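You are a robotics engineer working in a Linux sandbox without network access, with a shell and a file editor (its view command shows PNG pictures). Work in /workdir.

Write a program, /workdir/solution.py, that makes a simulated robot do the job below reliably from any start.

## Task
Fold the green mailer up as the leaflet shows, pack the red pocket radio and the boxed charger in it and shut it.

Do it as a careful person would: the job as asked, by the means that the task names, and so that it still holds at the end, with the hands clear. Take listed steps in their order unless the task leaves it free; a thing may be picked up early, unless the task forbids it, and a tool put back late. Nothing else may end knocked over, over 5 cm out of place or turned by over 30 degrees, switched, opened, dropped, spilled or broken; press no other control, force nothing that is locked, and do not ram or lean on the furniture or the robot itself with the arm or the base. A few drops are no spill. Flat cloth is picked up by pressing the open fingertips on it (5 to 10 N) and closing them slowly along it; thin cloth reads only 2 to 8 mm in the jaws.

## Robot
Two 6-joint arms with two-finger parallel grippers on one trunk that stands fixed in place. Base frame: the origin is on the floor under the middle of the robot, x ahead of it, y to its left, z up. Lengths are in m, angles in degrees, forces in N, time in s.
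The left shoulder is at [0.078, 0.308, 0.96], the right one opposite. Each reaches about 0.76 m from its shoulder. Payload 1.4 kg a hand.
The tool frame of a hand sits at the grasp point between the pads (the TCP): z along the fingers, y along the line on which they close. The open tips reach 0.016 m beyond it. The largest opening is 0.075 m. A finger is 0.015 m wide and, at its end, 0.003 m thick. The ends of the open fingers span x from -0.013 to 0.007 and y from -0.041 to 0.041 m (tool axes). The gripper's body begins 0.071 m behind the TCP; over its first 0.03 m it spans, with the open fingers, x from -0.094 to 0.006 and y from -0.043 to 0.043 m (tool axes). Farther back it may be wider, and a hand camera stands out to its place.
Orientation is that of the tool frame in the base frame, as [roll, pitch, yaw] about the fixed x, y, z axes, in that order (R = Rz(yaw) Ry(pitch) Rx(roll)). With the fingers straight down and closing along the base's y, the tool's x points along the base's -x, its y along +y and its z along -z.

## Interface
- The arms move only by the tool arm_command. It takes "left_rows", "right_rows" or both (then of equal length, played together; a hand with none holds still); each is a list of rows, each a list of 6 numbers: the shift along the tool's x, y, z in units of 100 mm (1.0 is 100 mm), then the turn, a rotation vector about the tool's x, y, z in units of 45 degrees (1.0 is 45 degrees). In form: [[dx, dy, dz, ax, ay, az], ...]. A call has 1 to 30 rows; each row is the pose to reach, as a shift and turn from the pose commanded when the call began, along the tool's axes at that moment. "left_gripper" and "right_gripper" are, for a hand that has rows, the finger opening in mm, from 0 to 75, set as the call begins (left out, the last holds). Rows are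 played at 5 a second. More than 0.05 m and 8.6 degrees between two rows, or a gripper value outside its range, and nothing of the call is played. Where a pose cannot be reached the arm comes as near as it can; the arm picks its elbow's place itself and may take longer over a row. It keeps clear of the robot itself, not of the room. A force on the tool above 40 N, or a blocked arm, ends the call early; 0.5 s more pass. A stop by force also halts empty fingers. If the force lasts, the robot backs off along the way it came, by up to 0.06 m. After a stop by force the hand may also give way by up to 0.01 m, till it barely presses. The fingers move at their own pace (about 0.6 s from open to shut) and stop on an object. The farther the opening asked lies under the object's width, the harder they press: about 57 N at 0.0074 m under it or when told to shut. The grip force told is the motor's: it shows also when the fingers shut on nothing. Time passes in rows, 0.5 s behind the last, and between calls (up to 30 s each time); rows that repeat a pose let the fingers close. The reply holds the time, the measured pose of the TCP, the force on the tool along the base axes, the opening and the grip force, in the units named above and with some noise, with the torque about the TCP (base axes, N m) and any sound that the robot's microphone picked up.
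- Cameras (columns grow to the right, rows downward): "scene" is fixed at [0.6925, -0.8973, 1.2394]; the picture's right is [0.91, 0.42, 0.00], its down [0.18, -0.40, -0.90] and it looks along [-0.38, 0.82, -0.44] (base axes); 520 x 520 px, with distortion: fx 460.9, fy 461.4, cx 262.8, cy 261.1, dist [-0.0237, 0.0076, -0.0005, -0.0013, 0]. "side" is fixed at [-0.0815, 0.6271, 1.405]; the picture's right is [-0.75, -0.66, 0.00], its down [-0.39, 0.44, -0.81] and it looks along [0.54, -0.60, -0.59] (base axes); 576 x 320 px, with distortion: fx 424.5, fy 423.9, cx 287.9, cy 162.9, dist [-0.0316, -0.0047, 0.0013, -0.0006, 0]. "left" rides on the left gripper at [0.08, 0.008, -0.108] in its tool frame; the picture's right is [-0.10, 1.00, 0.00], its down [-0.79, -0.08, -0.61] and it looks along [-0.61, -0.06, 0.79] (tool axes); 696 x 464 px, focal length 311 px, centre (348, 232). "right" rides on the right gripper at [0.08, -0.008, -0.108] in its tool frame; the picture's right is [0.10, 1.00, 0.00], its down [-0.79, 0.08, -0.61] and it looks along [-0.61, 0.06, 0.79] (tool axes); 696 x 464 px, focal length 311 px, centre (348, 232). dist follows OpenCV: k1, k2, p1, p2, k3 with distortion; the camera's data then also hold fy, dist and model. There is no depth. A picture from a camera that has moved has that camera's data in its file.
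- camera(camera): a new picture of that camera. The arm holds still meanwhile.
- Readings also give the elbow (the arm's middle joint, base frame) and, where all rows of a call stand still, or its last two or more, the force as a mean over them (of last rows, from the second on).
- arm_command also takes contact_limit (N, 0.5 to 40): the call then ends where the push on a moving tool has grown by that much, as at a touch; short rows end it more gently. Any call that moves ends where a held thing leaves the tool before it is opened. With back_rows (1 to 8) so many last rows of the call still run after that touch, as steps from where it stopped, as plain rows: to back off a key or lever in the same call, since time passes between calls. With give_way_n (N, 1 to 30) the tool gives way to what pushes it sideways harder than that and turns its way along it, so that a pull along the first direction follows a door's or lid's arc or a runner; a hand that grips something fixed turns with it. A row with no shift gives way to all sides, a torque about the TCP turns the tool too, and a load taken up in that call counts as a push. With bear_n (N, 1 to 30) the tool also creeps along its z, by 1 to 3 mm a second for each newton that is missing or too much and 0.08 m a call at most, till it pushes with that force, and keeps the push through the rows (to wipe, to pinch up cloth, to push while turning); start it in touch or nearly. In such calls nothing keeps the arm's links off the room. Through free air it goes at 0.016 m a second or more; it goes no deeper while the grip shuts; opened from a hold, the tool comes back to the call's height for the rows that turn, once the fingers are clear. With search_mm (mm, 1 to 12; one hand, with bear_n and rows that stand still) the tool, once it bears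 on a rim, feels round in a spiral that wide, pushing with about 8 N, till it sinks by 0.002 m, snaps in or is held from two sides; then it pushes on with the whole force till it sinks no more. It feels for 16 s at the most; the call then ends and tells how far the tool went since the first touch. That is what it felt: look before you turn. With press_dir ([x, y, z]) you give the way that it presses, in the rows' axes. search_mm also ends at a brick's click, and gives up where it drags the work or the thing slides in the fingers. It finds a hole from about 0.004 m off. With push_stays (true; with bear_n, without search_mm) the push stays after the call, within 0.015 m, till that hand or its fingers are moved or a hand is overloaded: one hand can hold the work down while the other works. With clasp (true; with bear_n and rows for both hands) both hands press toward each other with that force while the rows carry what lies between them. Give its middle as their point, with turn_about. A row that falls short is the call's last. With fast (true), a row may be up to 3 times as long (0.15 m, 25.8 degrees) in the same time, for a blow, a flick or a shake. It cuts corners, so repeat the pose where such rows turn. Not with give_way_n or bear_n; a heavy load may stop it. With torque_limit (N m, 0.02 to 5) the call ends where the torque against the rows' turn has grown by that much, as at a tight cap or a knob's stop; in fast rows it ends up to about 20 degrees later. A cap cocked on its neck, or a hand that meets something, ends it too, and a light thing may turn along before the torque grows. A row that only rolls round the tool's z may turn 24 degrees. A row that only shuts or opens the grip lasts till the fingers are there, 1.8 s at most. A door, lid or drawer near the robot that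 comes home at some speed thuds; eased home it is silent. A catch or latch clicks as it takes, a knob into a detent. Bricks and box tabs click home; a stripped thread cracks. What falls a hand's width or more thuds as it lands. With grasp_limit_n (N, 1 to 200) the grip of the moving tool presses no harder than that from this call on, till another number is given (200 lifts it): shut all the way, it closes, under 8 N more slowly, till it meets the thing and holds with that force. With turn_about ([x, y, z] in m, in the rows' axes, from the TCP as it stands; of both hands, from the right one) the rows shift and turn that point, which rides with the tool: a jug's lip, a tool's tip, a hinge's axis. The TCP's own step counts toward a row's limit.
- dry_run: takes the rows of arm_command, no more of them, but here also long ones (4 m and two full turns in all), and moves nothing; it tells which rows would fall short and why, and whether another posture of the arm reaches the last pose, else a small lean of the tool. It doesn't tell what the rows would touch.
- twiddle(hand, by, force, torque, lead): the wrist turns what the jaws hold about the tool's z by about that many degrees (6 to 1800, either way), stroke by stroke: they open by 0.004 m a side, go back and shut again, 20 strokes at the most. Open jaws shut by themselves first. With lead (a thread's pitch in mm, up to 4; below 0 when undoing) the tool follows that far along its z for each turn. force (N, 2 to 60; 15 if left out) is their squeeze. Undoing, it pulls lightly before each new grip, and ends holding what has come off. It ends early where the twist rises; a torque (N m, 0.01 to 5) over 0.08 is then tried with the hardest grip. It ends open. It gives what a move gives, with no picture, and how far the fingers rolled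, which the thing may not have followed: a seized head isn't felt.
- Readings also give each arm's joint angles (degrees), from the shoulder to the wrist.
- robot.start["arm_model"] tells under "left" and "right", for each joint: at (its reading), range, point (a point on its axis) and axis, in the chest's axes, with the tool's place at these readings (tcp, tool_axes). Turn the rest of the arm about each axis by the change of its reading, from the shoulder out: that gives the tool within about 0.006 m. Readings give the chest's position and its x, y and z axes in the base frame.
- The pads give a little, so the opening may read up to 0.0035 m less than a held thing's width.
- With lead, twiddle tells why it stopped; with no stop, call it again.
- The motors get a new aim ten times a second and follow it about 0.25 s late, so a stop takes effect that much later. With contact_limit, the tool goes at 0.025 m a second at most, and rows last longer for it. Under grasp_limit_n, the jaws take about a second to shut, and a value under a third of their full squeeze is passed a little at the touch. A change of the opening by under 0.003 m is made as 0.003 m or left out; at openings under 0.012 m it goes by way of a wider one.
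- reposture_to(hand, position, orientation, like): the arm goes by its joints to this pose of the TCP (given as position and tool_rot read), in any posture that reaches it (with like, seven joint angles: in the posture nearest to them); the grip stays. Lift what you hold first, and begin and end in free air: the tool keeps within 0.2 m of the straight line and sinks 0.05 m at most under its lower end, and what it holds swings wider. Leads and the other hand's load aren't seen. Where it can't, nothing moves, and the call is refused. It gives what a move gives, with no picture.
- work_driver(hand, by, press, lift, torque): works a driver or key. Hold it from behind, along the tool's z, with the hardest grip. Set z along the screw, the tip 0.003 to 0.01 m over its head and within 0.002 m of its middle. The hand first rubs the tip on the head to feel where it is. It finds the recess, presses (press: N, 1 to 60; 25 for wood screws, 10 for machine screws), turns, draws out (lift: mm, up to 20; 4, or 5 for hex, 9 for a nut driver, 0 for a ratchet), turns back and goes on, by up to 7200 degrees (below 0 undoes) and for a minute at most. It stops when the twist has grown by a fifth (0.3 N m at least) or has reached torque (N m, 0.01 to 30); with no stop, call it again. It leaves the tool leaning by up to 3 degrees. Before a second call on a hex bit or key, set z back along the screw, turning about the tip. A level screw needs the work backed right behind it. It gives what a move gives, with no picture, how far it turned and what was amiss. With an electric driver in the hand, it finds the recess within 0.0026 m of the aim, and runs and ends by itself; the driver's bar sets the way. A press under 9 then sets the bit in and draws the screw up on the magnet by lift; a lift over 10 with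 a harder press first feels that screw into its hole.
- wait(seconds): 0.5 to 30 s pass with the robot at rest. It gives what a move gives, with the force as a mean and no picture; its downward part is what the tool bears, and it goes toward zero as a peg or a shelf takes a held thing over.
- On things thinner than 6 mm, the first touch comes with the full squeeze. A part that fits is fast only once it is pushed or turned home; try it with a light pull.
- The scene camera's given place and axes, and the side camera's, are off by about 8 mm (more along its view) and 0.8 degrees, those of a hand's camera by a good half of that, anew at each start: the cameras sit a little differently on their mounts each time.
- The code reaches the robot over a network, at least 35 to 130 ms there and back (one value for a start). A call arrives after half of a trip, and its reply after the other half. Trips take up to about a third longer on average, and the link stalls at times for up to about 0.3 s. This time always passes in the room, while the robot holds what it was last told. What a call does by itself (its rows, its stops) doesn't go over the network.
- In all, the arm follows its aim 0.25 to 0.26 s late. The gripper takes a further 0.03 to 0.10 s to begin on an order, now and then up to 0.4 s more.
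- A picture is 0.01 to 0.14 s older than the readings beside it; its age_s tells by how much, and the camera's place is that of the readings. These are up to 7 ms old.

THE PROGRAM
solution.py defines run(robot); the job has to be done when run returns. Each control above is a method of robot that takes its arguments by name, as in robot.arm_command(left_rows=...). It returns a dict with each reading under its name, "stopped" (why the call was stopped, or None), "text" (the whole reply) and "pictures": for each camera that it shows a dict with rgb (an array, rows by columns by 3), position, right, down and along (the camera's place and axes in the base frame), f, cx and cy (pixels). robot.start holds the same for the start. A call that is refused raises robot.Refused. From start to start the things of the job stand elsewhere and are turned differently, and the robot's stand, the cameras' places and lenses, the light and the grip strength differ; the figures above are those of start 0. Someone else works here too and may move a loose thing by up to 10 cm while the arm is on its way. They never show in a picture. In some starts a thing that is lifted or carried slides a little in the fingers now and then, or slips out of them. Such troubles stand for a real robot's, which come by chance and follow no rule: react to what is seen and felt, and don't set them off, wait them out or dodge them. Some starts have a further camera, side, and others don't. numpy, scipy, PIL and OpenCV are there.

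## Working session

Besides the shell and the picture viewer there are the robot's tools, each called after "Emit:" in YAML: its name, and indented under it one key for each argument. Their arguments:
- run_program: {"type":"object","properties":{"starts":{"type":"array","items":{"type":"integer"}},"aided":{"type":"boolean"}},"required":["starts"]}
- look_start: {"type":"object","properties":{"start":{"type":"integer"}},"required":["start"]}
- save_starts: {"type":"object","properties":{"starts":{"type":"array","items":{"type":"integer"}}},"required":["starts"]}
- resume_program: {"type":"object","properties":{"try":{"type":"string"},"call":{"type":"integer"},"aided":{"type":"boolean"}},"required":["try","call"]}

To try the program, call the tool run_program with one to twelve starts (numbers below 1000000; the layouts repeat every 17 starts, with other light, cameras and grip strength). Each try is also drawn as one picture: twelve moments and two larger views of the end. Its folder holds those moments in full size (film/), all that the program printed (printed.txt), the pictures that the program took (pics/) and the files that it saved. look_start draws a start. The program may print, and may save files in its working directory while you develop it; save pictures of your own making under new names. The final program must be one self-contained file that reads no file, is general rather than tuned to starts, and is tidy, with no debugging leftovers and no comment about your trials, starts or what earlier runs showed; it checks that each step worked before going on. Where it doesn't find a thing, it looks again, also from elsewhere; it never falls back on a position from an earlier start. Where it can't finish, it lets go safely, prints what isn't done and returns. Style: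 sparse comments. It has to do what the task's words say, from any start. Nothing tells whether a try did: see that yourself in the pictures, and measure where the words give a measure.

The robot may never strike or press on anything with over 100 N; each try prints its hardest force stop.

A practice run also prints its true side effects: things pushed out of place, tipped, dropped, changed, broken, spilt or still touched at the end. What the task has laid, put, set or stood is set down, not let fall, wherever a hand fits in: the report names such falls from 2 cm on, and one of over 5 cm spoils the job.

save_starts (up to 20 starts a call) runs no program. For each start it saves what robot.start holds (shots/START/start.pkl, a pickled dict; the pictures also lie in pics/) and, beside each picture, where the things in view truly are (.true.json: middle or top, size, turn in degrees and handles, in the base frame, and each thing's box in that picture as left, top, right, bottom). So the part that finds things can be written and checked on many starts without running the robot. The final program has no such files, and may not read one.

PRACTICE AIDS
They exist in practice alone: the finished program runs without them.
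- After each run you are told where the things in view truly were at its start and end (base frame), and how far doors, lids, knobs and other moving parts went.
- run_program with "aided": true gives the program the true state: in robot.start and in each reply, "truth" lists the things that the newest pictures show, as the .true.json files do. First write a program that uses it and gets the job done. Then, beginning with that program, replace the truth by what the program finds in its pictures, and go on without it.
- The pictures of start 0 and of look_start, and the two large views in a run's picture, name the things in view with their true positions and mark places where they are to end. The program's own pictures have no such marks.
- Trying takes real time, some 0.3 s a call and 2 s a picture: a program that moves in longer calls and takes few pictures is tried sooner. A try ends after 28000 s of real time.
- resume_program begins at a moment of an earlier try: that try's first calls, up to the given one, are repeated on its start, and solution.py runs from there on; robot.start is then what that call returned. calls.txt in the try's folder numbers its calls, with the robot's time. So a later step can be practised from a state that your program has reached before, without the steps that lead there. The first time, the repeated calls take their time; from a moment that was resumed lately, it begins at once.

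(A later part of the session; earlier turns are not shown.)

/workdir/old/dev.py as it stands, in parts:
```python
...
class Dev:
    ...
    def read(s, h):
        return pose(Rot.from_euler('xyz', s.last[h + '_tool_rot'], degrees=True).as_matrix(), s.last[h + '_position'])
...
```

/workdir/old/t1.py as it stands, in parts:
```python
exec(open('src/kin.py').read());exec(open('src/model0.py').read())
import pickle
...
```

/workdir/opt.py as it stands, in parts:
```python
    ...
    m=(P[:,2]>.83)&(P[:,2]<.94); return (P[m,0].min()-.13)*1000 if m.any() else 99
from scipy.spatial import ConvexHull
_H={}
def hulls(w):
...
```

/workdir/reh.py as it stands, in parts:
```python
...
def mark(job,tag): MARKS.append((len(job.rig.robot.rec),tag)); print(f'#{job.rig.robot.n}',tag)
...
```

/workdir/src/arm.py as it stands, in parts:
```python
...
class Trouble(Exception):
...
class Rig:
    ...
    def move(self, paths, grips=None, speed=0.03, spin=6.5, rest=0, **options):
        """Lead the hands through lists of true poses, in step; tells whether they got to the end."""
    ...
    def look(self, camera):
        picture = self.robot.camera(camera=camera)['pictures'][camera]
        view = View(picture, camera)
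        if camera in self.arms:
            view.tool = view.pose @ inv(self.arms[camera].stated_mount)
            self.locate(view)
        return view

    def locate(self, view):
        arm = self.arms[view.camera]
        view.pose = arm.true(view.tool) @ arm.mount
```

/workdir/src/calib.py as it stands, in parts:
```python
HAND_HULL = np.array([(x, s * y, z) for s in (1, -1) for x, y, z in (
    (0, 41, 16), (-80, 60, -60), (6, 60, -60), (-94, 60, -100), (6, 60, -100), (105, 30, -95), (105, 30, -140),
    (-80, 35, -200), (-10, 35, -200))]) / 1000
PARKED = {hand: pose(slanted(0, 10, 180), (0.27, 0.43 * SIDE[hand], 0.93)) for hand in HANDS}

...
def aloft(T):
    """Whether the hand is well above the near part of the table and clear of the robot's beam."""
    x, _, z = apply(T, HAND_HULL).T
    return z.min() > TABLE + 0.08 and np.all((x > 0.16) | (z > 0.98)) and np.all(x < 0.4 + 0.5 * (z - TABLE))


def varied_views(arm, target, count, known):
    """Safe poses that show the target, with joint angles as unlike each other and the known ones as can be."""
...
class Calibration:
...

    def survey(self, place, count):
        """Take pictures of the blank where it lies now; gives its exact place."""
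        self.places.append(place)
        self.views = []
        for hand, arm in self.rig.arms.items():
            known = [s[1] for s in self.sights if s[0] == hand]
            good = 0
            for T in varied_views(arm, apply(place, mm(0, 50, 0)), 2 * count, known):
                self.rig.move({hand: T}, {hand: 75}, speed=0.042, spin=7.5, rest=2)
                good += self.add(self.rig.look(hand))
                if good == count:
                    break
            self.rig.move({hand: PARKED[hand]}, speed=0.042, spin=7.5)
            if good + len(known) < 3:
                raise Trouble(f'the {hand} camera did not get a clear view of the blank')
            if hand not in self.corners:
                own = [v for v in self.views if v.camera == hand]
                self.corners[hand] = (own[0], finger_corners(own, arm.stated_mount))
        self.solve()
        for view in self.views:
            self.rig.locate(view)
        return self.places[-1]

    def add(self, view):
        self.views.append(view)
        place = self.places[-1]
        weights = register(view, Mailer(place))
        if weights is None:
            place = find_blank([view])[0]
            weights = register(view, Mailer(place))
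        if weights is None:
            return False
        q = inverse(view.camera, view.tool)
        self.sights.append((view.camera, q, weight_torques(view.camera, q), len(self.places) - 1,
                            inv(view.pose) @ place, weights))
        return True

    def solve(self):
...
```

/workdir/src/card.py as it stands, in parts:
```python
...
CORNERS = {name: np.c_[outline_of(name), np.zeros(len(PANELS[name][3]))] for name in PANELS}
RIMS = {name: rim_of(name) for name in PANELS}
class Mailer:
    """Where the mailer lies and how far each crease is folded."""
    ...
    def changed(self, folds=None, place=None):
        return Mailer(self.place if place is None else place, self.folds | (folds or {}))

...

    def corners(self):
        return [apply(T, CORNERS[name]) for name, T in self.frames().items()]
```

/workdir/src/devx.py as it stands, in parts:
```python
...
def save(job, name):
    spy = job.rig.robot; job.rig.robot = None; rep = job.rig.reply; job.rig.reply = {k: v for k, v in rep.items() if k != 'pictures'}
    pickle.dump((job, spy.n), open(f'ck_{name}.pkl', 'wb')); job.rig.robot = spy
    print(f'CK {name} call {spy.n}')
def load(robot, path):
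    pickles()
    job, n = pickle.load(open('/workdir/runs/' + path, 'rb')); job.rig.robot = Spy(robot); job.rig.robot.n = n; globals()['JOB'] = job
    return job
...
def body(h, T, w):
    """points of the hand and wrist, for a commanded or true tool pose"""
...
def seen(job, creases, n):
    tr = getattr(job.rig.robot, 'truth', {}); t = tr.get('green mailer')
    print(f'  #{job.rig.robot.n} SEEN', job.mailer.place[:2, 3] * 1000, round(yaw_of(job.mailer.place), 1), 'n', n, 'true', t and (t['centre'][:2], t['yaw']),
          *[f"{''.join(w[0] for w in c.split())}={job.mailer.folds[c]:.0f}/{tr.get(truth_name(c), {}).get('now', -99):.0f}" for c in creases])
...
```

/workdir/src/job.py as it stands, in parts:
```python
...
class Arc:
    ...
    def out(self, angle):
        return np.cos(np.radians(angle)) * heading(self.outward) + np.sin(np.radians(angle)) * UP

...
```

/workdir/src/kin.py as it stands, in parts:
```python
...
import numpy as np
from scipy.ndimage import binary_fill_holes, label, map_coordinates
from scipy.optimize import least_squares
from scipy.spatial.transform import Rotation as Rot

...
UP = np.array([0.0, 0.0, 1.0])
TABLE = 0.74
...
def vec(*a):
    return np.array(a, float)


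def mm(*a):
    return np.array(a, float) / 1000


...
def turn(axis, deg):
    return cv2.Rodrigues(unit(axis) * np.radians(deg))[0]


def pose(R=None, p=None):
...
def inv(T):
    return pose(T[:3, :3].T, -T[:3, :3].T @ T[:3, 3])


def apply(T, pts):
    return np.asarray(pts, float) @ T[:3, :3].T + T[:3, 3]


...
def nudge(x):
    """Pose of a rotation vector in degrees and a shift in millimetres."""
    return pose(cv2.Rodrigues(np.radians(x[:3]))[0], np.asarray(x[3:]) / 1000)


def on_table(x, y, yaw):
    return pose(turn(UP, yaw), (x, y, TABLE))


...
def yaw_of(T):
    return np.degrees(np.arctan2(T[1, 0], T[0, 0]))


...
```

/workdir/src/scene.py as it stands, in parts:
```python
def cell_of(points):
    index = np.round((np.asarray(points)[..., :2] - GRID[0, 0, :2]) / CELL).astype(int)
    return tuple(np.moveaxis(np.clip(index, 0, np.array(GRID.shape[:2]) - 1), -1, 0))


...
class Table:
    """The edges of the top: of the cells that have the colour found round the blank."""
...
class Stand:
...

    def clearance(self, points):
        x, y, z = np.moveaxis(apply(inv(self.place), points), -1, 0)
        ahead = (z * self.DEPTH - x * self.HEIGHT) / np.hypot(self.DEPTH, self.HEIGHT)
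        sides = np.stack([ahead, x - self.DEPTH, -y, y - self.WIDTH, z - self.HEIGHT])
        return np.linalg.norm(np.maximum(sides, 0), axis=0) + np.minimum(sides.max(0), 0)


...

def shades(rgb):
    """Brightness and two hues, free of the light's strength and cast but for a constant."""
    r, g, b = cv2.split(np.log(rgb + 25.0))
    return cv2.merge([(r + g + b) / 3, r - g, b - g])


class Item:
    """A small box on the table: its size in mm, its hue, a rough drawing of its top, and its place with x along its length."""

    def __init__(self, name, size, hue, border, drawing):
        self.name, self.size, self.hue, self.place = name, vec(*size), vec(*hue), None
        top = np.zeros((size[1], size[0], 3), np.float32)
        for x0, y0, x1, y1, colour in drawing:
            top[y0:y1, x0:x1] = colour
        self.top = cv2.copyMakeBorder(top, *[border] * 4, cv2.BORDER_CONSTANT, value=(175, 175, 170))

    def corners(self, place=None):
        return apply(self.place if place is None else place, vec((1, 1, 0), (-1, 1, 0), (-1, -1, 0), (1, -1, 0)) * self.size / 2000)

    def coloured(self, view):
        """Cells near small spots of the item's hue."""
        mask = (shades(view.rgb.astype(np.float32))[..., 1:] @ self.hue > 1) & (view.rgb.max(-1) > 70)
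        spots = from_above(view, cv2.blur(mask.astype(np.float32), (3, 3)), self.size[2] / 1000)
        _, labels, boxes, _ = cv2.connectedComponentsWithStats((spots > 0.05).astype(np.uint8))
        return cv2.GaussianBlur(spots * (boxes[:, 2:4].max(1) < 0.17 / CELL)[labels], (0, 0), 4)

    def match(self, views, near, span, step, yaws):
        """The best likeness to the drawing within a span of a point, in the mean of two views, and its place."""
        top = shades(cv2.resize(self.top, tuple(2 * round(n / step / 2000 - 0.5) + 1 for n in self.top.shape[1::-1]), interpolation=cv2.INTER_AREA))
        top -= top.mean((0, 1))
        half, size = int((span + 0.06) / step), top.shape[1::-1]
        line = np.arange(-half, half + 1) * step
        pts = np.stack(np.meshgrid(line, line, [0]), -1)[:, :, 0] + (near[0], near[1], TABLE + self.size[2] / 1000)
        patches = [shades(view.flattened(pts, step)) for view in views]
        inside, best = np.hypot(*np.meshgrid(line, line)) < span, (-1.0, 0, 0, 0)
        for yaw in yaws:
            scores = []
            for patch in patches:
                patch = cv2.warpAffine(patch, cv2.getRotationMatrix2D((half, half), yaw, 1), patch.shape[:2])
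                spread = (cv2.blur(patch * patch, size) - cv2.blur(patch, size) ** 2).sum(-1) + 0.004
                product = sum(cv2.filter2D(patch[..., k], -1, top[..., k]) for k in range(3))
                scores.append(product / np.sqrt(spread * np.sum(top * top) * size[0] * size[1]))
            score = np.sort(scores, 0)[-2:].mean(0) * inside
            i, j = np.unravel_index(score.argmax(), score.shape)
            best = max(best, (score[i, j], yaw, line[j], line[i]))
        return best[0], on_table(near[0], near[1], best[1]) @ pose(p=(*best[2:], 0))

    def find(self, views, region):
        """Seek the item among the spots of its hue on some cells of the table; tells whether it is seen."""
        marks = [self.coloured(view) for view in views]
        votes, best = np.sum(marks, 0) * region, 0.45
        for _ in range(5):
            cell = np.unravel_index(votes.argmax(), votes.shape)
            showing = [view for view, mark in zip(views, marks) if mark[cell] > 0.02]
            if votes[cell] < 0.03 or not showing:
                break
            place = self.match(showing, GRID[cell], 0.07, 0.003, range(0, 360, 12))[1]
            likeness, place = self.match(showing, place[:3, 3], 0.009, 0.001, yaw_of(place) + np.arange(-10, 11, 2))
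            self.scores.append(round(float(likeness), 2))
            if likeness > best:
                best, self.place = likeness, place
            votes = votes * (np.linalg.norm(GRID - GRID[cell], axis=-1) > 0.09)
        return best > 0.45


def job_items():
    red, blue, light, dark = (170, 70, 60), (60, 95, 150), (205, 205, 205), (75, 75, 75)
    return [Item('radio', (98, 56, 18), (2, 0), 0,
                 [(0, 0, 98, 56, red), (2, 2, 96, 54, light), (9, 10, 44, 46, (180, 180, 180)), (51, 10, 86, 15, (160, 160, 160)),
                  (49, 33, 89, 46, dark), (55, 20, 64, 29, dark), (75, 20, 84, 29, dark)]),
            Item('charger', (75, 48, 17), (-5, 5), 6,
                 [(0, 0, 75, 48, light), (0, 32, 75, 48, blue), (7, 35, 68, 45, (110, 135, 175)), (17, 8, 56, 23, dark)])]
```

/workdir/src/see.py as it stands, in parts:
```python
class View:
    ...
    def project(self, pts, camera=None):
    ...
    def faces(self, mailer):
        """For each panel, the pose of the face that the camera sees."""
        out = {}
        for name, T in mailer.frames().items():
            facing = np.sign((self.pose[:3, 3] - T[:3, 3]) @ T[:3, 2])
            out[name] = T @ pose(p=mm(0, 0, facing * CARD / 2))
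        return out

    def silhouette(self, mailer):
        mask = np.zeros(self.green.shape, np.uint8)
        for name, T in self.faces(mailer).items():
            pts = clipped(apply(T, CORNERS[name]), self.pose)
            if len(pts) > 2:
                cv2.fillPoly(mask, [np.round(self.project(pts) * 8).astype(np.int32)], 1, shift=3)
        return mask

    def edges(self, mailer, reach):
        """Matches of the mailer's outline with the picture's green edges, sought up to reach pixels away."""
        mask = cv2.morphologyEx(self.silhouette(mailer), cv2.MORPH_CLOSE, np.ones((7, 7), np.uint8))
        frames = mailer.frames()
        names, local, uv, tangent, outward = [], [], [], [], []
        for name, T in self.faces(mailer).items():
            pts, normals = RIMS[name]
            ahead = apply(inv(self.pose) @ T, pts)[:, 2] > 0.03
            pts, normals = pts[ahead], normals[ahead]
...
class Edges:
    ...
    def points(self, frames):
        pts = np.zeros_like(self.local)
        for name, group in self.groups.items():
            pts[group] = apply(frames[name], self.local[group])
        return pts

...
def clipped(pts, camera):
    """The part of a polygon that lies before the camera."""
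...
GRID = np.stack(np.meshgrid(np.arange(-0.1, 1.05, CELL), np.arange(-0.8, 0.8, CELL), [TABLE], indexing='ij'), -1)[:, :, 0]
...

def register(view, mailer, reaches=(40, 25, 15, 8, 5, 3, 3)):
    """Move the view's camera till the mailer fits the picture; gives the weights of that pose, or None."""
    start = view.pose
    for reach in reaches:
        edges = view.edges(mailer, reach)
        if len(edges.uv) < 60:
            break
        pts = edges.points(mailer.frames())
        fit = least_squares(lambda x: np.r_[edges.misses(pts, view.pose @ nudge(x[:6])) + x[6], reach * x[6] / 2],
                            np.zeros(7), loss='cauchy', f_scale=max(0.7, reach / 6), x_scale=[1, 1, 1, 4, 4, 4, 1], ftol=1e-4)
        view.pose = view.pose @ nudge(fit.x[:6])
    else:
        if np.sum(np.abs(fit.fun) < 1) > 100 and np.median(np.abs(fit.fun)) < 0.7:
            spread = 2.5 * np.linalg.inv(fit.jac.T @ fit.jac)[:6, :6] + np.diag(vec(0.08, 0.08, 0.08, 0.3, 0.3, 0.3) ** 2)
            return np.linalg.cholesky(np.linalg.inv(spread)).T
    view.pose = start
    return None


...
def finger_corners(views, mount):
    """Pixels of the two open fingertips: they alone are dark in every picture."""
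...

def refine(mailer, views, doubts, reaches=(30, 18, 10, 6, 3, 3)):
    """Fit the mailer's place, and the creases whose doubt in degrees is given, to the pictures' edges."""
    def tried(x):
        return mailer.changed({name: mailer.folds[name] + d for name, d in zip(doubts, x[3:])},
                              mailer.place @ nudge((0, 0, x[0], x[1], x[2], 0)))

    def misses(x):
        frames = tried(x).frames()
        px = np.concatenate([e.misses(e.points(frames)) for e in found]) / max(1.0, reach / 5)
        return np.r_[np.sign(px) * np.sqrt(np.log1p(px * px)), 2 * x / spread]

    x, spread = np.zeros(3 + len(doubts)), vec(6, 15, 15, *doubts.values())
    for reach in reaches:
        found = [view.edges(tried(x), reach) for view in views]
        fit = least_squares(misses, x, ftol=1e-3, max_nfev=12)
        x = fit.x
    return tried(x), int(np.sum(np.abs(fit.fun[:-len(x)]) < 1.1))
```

```bash
cd /workdir
cat > t21.py <<'E'
from reh import *
from PIL import Image
def stages(f):
    rec,marks=pickle.load(open(f,'rb')); out={}
    for (i,tag),(j,_) in zip(marks,marks[1:]): out.setdefault(tag,[]).extend(rec[i:j])
    return out
S=stages('tmp/reh.pkl'); ims=[]
for keys,M in ((['break','back','front'],on_table(.38,-.02,180)),([k for k in S if k not in('break','back','front','off','carry')],on_table(.38,-.03,-90))):
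    P=np.vstack([body(h,M@T,w) for k in keys for n,h,T,w in S[k]]); P=apply(inv(M),P)*1000
    im=np.full((900,900,3),255,np.uint8)
    for c in Mailer(np.eye(4)).corners(): cv2.polylines(im,[(c[:,:2]*1000*(1,-1)+450).astype(np.int32)],True,(0,150,0),1)
    for lim,col in ((45,(200,200,255)),(33,(100,100,255)),(23,(255,0,0))):
        Q=P[P[:,2]<lim]; print(lim,Q.min(0).round(),Q.max(0).round())
        for q in np.unique((Q[:,:2]/4).round()*4,axis=0): cv2.circle(im,(int(q[0]+450),int(450-q[1])),2,col,-1)
    for r in range(100,401,100): cv2.circle(im,(450,450),r,(0,0,0),1)
    ims.append(im)
Image.fromarray(cv2.resize(np.hstack(ims),None,fx=.6,fy=.6,interpolation=cv2.INTER_AREA)).save('tmp/m.png')
E
python3 t21.py
```

```text
45 [-105. -258.   10.] [123. 456.  45.]
33 [ -98. -245.   10.] [ 25. 373.  33.]
23 [ -98. -232.   10.] [ 24. 257.  23.]
45 [-336. -115.   10.] [337. 187.  45.]
33 [-321. -108.   10.] [321. 117.  33.]
23 [-305.  -98.   10.] [306. 105.  23.]
```

View /workdir/tmp/m.png

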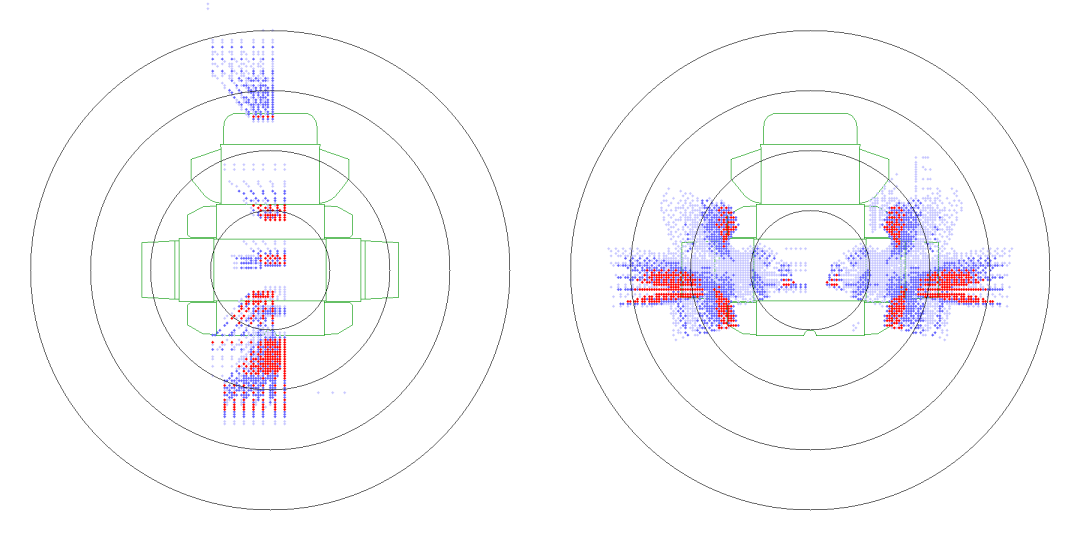

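```bash
cd /workdir; cp -r src old/src_ctx8; cat src/x1.py src/x2.py | cut -c1-200 | head -50; python3 - <<'E'
import re
s=open('src/kin.py').read()
s=s.replace('from scipy.ndimage import binary_fill_holes, label, map_coordinates','from scipy.ndimage import label, map_coordinates').replace('from scipy.spatial.transform','from scipy.spatial import ConvexHull\nfrom scipy.spatial.transform')
open('src/kin.py','w').write(s)

s=open('src/card.py').read()
s=s.replace('''    def corners(self):
        return [apply(T, CORNERS[name]) for name, T in self.frames().items()]
''','''    def varied(self, x, creases):
        """Turned by x[0] degrees, shifted by x[1:3] mm, and the creases folded further by the rest."""
        return self.changed({name: self.folds[name] + d for name, d in zip(creases, x[3:])}, self.place @ nudge((0, 0, x[0], x[1], x[2], 0)))

    def corners(self):
        return [apply(T, CORNERS[name]) for name, T in self.frames().items()]

    def rim(self):
        return np.vstack([apply(T, RIMS[name][0][::3]) for name, T in self.frames().items()])
''')
open('src/card.py','w').write(s)

s=open('src/see.py').read()
a=s.index('    def silhouette'); b=s.index('    def edges')
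s=s[:a]+'''    def painted(self, polygons, scale=1):
        mask = np.zeros(np.array(self.green.shape) // scale, np.uint8)
        for pts in polygons:
            pts = clipped(pts, self.pose)
            if len(pts) > 2:
                cv2.fillPoly(mask, [np.round(((self.project(pts) + 0.5) / scale - 0.5) * 8).astype(np.int32)], 1, shift=3)
        return mask

    def silhouette(self, mailer):
        return self.painted([apply(T, CORNERS[name]) for name, T in self.faces(mailer).items()])

'''+s[b:]
a=s.index('def refine')
s=s[:a]+'''def refine(mailer, views, doubts, reaches=(12, 8, 5, 3, 3)):
    """Fit the mailer's place, and the creases whose doubt in degrees is given, to the pictures' edges."""
    def misses(x):
        frames = mailer.varied(x, doubts).frames()
        px = np.concatenate([e.misses(e.points(frames)) for e in found]) / max(1.0, reach / 5)
        return np.r_[np.sign(px) * np.sqrt(np.log1p(px * px)), 2 * x / spread]

    x, spread = np.zeros(3 + len(doubts)), vec(6, 15, 15, *np.minimum(list(doubts.values()), 8))
    for reach in reaches:
        found = [view.edges(mailer.varied(x, doubts), reach) for view in views]
        x = least_squares(misses, x, ftol=1e-3, max_nfev=12).x
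    return mailer.varied(x, doubts)


class Sighting:
    """The green card and the bare table in some pictures, the leaflet left out."""
    SCALE = 2

    def __init__(self, views, mailer, stand):
        self.maps = []
        for view in views:
            outside = 1 - view.painted(stand.sides(0.03), self.SCALE)
            green, plain = (image[::self.SCALE, ::self.SCALE] * outside for image in (view.green, view.plain))
            labels = label(green)[0]
            near = cv2.dilate(view.painted(mailer.corners(), self.SCALE), np.ones((15, 15), np.uint8)) > 0
            card = np.isin(labels, labels[near & (labels > 0)])
            self.maps.append((view, card, cv2.erode(plain.astype(np.uint8), np.ones((3, 3), np.uint8)) - card.astype(np.float32)))
        self.area = sum(card.sum() for _, card, _ in self.maps)

    def mismatch(self, mailer):
        """The pixels that contradict this mailer, as a share of the card that is seen."""
        polygons = mailer.corners()
        wrong = self.area + sum(cv2.sumElems(against * view.painted(polygons, self.SCALE))[0] for view, _, against in self.maps)
        return (wrong + 100) / (self.area + 100)

    def search(self, mailer, doubts):
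        spread = vec(10, 35, 35, *doubts.values())
        cost = lambda x: self.mismatch(mailer.varied(x, doubts)) + 0.0005 * np.sum((x / spread) ** 2)
        x = np.zeros(len(spread))
        best = cost(x)
        for scale in (2, 1, 1, 0.5, 0.5, 0.25, 0.25, 0.1):
            for step in np.diag(scale * spread):
                for sign in (1, -1):
                    while step.max() >= 2.5 and (tried := cost(x + sign * step)) < best:
                        x, best = x + sign * step, tried
        return mailer.varied(x, doubts)
'''
open('src/see.py','w').write(s)

s=open('src/scene.py').read()
s=s.replace('''    def clearance(self, points):
        x, y, z''','''    def sides(self, extra):
        """The slope and the two ends, grown by some extra."""
        end = vec((-extra, 0, 0), (self.DEPTH, 0, 0), (self.DEPTH, 0, self.HEIGHT + extra))
        right, left = (apply(self.place, end + (0, y, 0)) for y in (-extra, self.WIDTH + extra))
        return [right, left, np.array([right[0], right[2], left[2], left[0]])]

    def clearance(self, points):
        x, y, z''')
s=s.replace('''def shades(rgb):''','''def shades(rgb):''')
# the item may lie at a level above the table
s=s.replace("self.name, self.size, self.hue, self.place = name, vec(*size), vec(*hue), None","self.name, self.size, self.hue, self.place = name, vec(*size), vec(*hue), None")
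s=s.replace('''    def coloured(self, view):''','''    def coloured(self, view, height):''').replace("(3, 3)), self.size[2] / 1000)","(3, 3)), height)")
s=s.replace("+ (near[0], near[1], TABLE + self.size[2] / 1000)","+ near")
s=s.replace("return best[0], on_table(near[0], near[1], best[1]) @ pose(p=(*best[2:], 0))","return best[0], pose(turn(UP, best[1]), near) @ pose(p=(*best[2:], 0))")
a=s.index('    def find(self'); b=s.index('def job_items')
s=s[:a]+'''    def find(self, views, region, level=0.0):
        """Seek the item, lying at a level in mm, where it was and at the spots of its hue in a region; tells whether it is seen."""
        height = (level + self.size[2]) / 1000
        marks = [self.coloured(view, height) for view in views]
        votes, best = np.sum(marks, 0) * region, self.LIKENESS
        guesses = [] if self.place is None else [(views, vec(*self.place[:2, 3], TABLE), 0.02)]
        while len(guesses) < 5 and votes.max() > 0.03:
            cell = np.unravel_index(votes.argmax(), votes.shape)
            guesses.append(([view for view, mark in zip(views, marks) if mark[cell] > 0.2 * votes[cell] / len(views)], GRID[cell], 0.07))
            votes = votes * (np.linalg.norm(GRID - GRID[cell], axis=-1) > 0.09)
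        self.scores = []  #D
        for showing, near, span in guesses:
            top = self.match(showing, near + height * UP, span, 0.003, range(0, 360, 12))[1]
            likeness, top = self.match(showing, top[:3, 3], 0.009, 0.001, yaw_of(top) + np.arange(-10, 11, 2))
            self.scores.append(round(float(likeness), 2))  #D
            if likeness > best and region[cell_of(top[:3, 3])]:
                best, self.place = likeness, on_table(*top[:2, 3], yaw_of(top))
        return best > self.LIKENESS


'''+s[b:]
s=s.replace('''its place with x along its length."""
''','''its place with x along its length."""
    LIKENESS = 0.47
''')
open('src/scene.py','w').write(s)

s=open('src/calib.py').read()
s=s.replace("np.all(x < 0.4 + 0.5 * (z - TABLE))","np.all(x < 0.37 + 0.6 * (z - TABLE))")
s=s.replace("PARKED = {","HULL_POINTS = (HAND_HULL[:, None] + HAND_HULL).reshape(-1, 3) / 2\nHULL_PLANES = ConvexHull(HAND_HULL).equations\nPARKED = {")
a=s.index('    def survey(self'); b=s.index('    def add(self')
s=s[:a]+'''    def survey(self, place, count):
        """Take pictures of the blank where it lies now; gives its exact place, or None if it was moved meanwhile."""
        self.rig.move(PARKED, speed=0.042, spin=7.5, rest=2)
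        before, earlier = self.rig.look('scene'), len(self.sights)
        self.places.append(place)
        self.views = []
        for hand, arm in self.rig.arms.items():
            known = [s[1] for s in self.sights if s[0] == hand]
            good = 0
            for T in varied_views(arm, apply(place, mm(0, 50, 0)), 2 * count + 2, known):
                self.rig.move({hand: T}, {hand: 75}, speed=0.042, spin=7.5, rest=2)
                good += self.add(self.rig.look(hand))
                if good == count:
                    break
            self.rig.move({hand: PARKED[hand]}, speed=0.042, spin=7.5, rest=2)
            if good + len(known) < 3:
                raise Trouble(f'the {hand} camera did not get a clear view of the blank')
        if green_has_moved(before, self.rig.look('scene')):
            del self.sights[earlier:], self.places[-1]
            return None
        for hand, arm in self.rig.arms.items():
            if hand not in self.corners or self.corners[hand][1] is None:
                own = [v for v in self.views if v.camera == hand]
                self.corners[hand] = (own[0], finger_corners(own, arm.stated_mount))
        self.solve()
        for view in self.views:
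            self.rig.locate(view)
        return self.places[-1]

'''+s[b:]
open('src/calib.py','w').write(s)
s=open('src/see.py').read()
s=s.replace('''def register(view''','''def green_has_moved(before, after):
    """Whether green has turned into bare table, and bare table into green, in a fixed camera's pictures."""
    changes = [cv2.erode((a.green & b.plain).astype(np.uint8), np.ones((2, 2), np.uint8)).sum() for a, b in ((before, after), (after, before))]
    return min(changes) > 40


def register(view''')
open('src/see.py','w').write(s)
E
```

```text
def run(robot):
    rig = Rig(Spy(robot)); log = []
    play = rig.play
    def spy(rows, grips, options):
        before = {h: rig.arms[h].wanted for h in rows}
        ok = play(rows, grips, options)
        for h in rows: log.append((h, [inverse(h, T) for T in [before[h]] + rows[h]], inverse(h, rig.arms[h].read)))
        return ok
    rig.play = spy
    for h in HANDS:
        rig.settle(h)
    print(rig.reply['text'][:300])
    rig.move(PARKED)
    place, share = find_blank([View(robot.start['pictures'][c], c) for c in ('scene', 'left', 'right')])
    cal = Calibration(rig); t = time.process_time()
    P = cal.survey(place, 8)
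    print(P[:3, 3] * 1000, yaw_of(P), rig.robot.truth['green mailer'], len(cal.sights), len(cal.views), time.process_time() - t)
    print(cal.errors); print('rms', np.sqrt(np.mean(cal.fit.fun[40:] ** 2)))
    cal.rig = None
    pickle.dump((log, cal.sights, cal.corners, cal.views, cal.errors, P), open('cal.pkl', 'wb'))
def run(robot):
    job = load(robot, '019_start13/ck_A.pkl'); rig = job.rig
    front, back = Arc(20, -51.4, -90), Arc(0, 51.4, 90)
    F = lambda *a: job.behind('left', front, 0, *a)
    B = lambda *a: job.behind('right', back, 0, *a)
    def go(hand, arc, p, speed=0.008, cam=None):
        rig.move({hand: [job.behind(hand, arc, 0, *a) for a in p]}, speed=speed, rest=1); polar(job, hand, arc); peek(rig, str(p[-1]), cam or hand)
    rig.move({'left': job.at(slanted(90, 5, 0), 20, -100, 80)}, {'left': 60})
    job.pin('right', slanted(-90, 45, 0), 20, 75, 20)
    job.raise_edge('left', Arc(20, 51.4, -90), 0, 160.8, 42, 10, 2.5)
    peek(rig, 'off', 'left')
    rig.move({'left': [job.at(slanted(90, 30, 0), 20, -135, 70), F(6, 85, 58)]}, {'left': 0})
    rig.move({'left': [F(4, 70, 58), F(4, 46, 58)]}, speed=0.015)
    job.unpin('right', 0.06)
    job.pin('right', slanted(-90, 30, 0), 20, 5, 20, above=70); peek(rig, 'pinned', 'left')
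    go('left', front, [(15, 48, 58, 5), (30, 48, 58, 6), (45, 48, 58, 5)])
    rig.move({'left': [F(20, 48, 58), F(15, 80, 58), job.at(slanted(90, 56, 0), 0, -110, 60)]}); peek(rig, 'off', 'left')
    job.unpin('right', 0.10)
    job.pin('left', slanted(90, 55, 0), 0, -25, 18, above=30); peek(rig, 'pinned', 'right')
    save(job, 'V')
    rig.move({'right': [job.at(slanted(-90, 30, 0), 0, 250, 130), B(8, 245, 58)]})
    rig.move({'right': [B(4, 225, 58), B(4, 185, 58)]}); peek(rig, 'under', 'right')
    go('right', back, [(15, 180, 65, 1), (30, 150, 72, 1.5), (45, 100, 70, 2.5)], 0.012)
    go('right', back, [(60, 60, 62, 4), (75, 46, 55, 5), (90, 46, 45, 5)], cam='scene')
    go('right', back, [(110, 46, 30, 5), (135, 46, 20, 5)], cam='scene')
    T = job.arms['left'].true()
    rig.move({'left': [T, raised(T, 0.005), job.at(slanted(90, 55, 0), 0, -110, 32), job.at(slanted(90, 50, 0), 0, -200, 50)]}); peek(rig, 'unpinned')
    for p in ((148, 45, 10, 10), (155, 45, 5, 15), (158, 45, 5, 20)):
        go('right', back, [p], cam='scene')
    rig.move({'right': [B(145, 46, 10, 5), B(120, 46, 25, 2), B(90, 46, 45, 0), B(60, 60, 50, 0), B(50, 150, 35)]}, speed=0.02, rest=1)
```

```bash
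cd /workdir; grep -h STOP runs/*/printed.txt | sed 's/#[0-9]*//; s/[0-9.]\+/N/g' | sort | uniq -c | sort -rn | head -12; grep -h -E "out of reach|short" runs/*/printed.txt | cut -c1-200 | sed 's/#[0-9]*//; s/[0-9.]\+/N/g' | sort | uniq -c | sort -rn | head -5; grep -h SEEN runs/0[3-6]*/printed.txt | cut -c1-220 | tail -12; cat src/x3.py | grep -n -E "observe|survey|slide" | cut -c1-200; ls runs/064_start13 runs/064_start13/film | head -30
```

```text
      6    STOP stopped in row N (right hand): the held thing left the tool; the commanded pose is now the measured 
      2    STOP stopped in row N (right hand): the force on the tool passed its limit at N N (the readings are from
      1    STOP stopped in row N (left hand): the held thing left the tool; the commanded pose is now the measured o
      1    STOP stopped in row N (left hand): the arm was blocked; the commanded pose is now the measured one
      1    STOP stopped (right hand): the held thing left the tool; the commanded pose is now the measured one
      4    left hand out of reach, approached as far as the arm can: row N (row N: the arm would meet the other arm; short by N m and N degrees)
      3    right hand out of reach, approached as far as the arm can: row N (row N: the arm would meet the robot's body; short by N m and N degrees)
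      3    right hand out of reach, approached as far as the arm can: row N (row N: the arm would meet the other arm; short by N m and N degrees)
      1 right hand would fall short: row N, N, N (row N: the arm would meet the robot's body; short by N m and N degrees; no clear posture reaches the last pose from here; it does with the tool turn
      1    right hand out of reach, approached as far as the arm can: row N (row N: joint N at its end (N is at the shoulder); short by N m and N degrees
  #252 SEEN [387.3 -27.5] -90.3 n 129 true ([0.386, -0.033], -91.0) f=81/81 b=83/78 rfe=85/86 rbe=85/-99 ro=28/31 rt=48/53 ri=6/-0 lfe=85/86 lbe=85/81
  #253 SEEN [386.7 -30.7] -90.7 n 227 true ([0.386, -0.033], -91.0) f=81/81 b=82/78 rfe=85/86 rbe=85/80 ro=33/31 rt=47/53 ri=3/-0 lfe=85/86 lbe=85/81
  #260 SEEN [384.5 -30.2] -88.3 n 261 true ([0.384, -0.032], -89.0) f=81/81 b=85/81 rfe=85/86 rbe=85/80 lfe=85/86 lbe=85/81 lo=34/33 lt=53/53 li=1/2
  #330 SEEN [387.6 -27. ] -88.4 n 96 true ([0.386, -0.031], -89.0) f=85/84 b=85/87 rfe=85/86 rbe=85/80 ro=30/68 rt=49/32 lfe=90/89 lbe=90/89 lo=90/90 lt=90/70 li=90/106 ri=1/1
  #362 SEEN [385.8 -28.4] -88.3 n 75 true ([0.386, -0.032], -89.0) f=85/88 b=85/86 rfe=90/89 rbe=90/89 ro=90/90 rt=90/93 ri=90/86 lfe=90/86 lbe=90/84 lo=89/51 lt=90/55 li=90/62
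  #260 SEEN [385.1 -30.3] -88.3 n 257 true ([0.385, -0.032], -89.0) f=81/81 b=85/81 rfe=85/86 rbe=85/80 lfe=85/86 lbe=84/81 lo=34/33 lt=54/53 li=-1/2
  #260 SEEN [384.7 -30.1] -88.2 n 251 true ([0.384, -0.032], -89.0) f=81/81 b=85/81 rfe=85/86 rbe=85/80 lfe=85/86 lbe=84/81 lo=34/33 lt=54/53 li=-2/2
  #335 SEEN [386.3 -26.1] -88.6 n 90 true ([0.384, -0.031], -89.0) f=85/90 b=85/88 rfe=85/86 rbe=85/81 ro=29/67 rt=50/33 lfe=90/89 lbe=90/89 lo=89/90 lt=90/95 li=90/84 ri=1/1
  #375 SEEN [385.4 -29. ] -88.0 n 110 true ([0.384, -0.031], -89.0) f=87/90 b=88/88 rfe=90/89 rbe=90/90 ro=90/90 rt=90/94 ri=90/85 lfe=90/89 lbe=90/89 lo=90/90 lt=90/95 li=90/84
  #415 SEEN [384.8 -28.7] -87.7 n 201 true ([0.384, -0.03], -88.0) f=89/90 b=88/90 rfe=90/89 rbe=90/89 ro=91/90 rt=90/94 ri=90/85 lfe=90/89 lbe=90/89 lo=91/90 lt=90/95 li=90/84
  #461 SEEN [384.7 -31. ] -88.1 n 308 true ([0.383, -0.033], -89.0) f=89/90 b=91/90 t=40/38 rfe=90/89 rbe=90/89 ro=91/90 rt=90/94 ri=90/85 rw=83/78 lfe=90/89 lbe=90/89 lo=90/90 lt=90/95 li=90/84 lw=87/81 l=-1/1
  #465 SEEN [393.8 -29.4] -87.4 n 251 true ([0.392, -0.032], -89.0) f=90/90 b=92/90 t=34/35 rfe=90/89 rbe=90/-99 ro=90/90 rt=90/94 ri=90/85 rw=92/90 lfe=90/-99 lbe=90/-99 lo=91/90 lt=90/95 li=90/84 lw=89/94 l=1/1
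26:    job.observe(('back', 'front'))
38:    job.observe(('back', 'front'))
49:    rig.move({'right': [job.at(R, *(point - 70 * R[:, 2])), job.survey_pose('right', (90, -20, 20))], 'left': [PARKED['left'], job.survey_pose('left', (-90, -20, 20))]}, {'left': 75, 'right': 75})
50:    job.observe(); save(job, 'B')
57:    rig.move({h: job.survey_pose(h, (-SIDE[h] * 90, -20, 20)) for h in HANDS}, {'left': 75, 'right': 75})
58:    job.observe(); save(job, 'ears')
runs/064_start13:
calls.txt
ck_shut.pkl
film
film.png
pics
printed.txt
solution.py

runs/064_start13/film:
00_803s.png
01_804s.png
02_804s.png
03_815s.png
04_823s.png
05_847s.png
06_847s.png
07_849s.png
08_852s.png
09_872s.png
10_872s.png
11_874s.png
```

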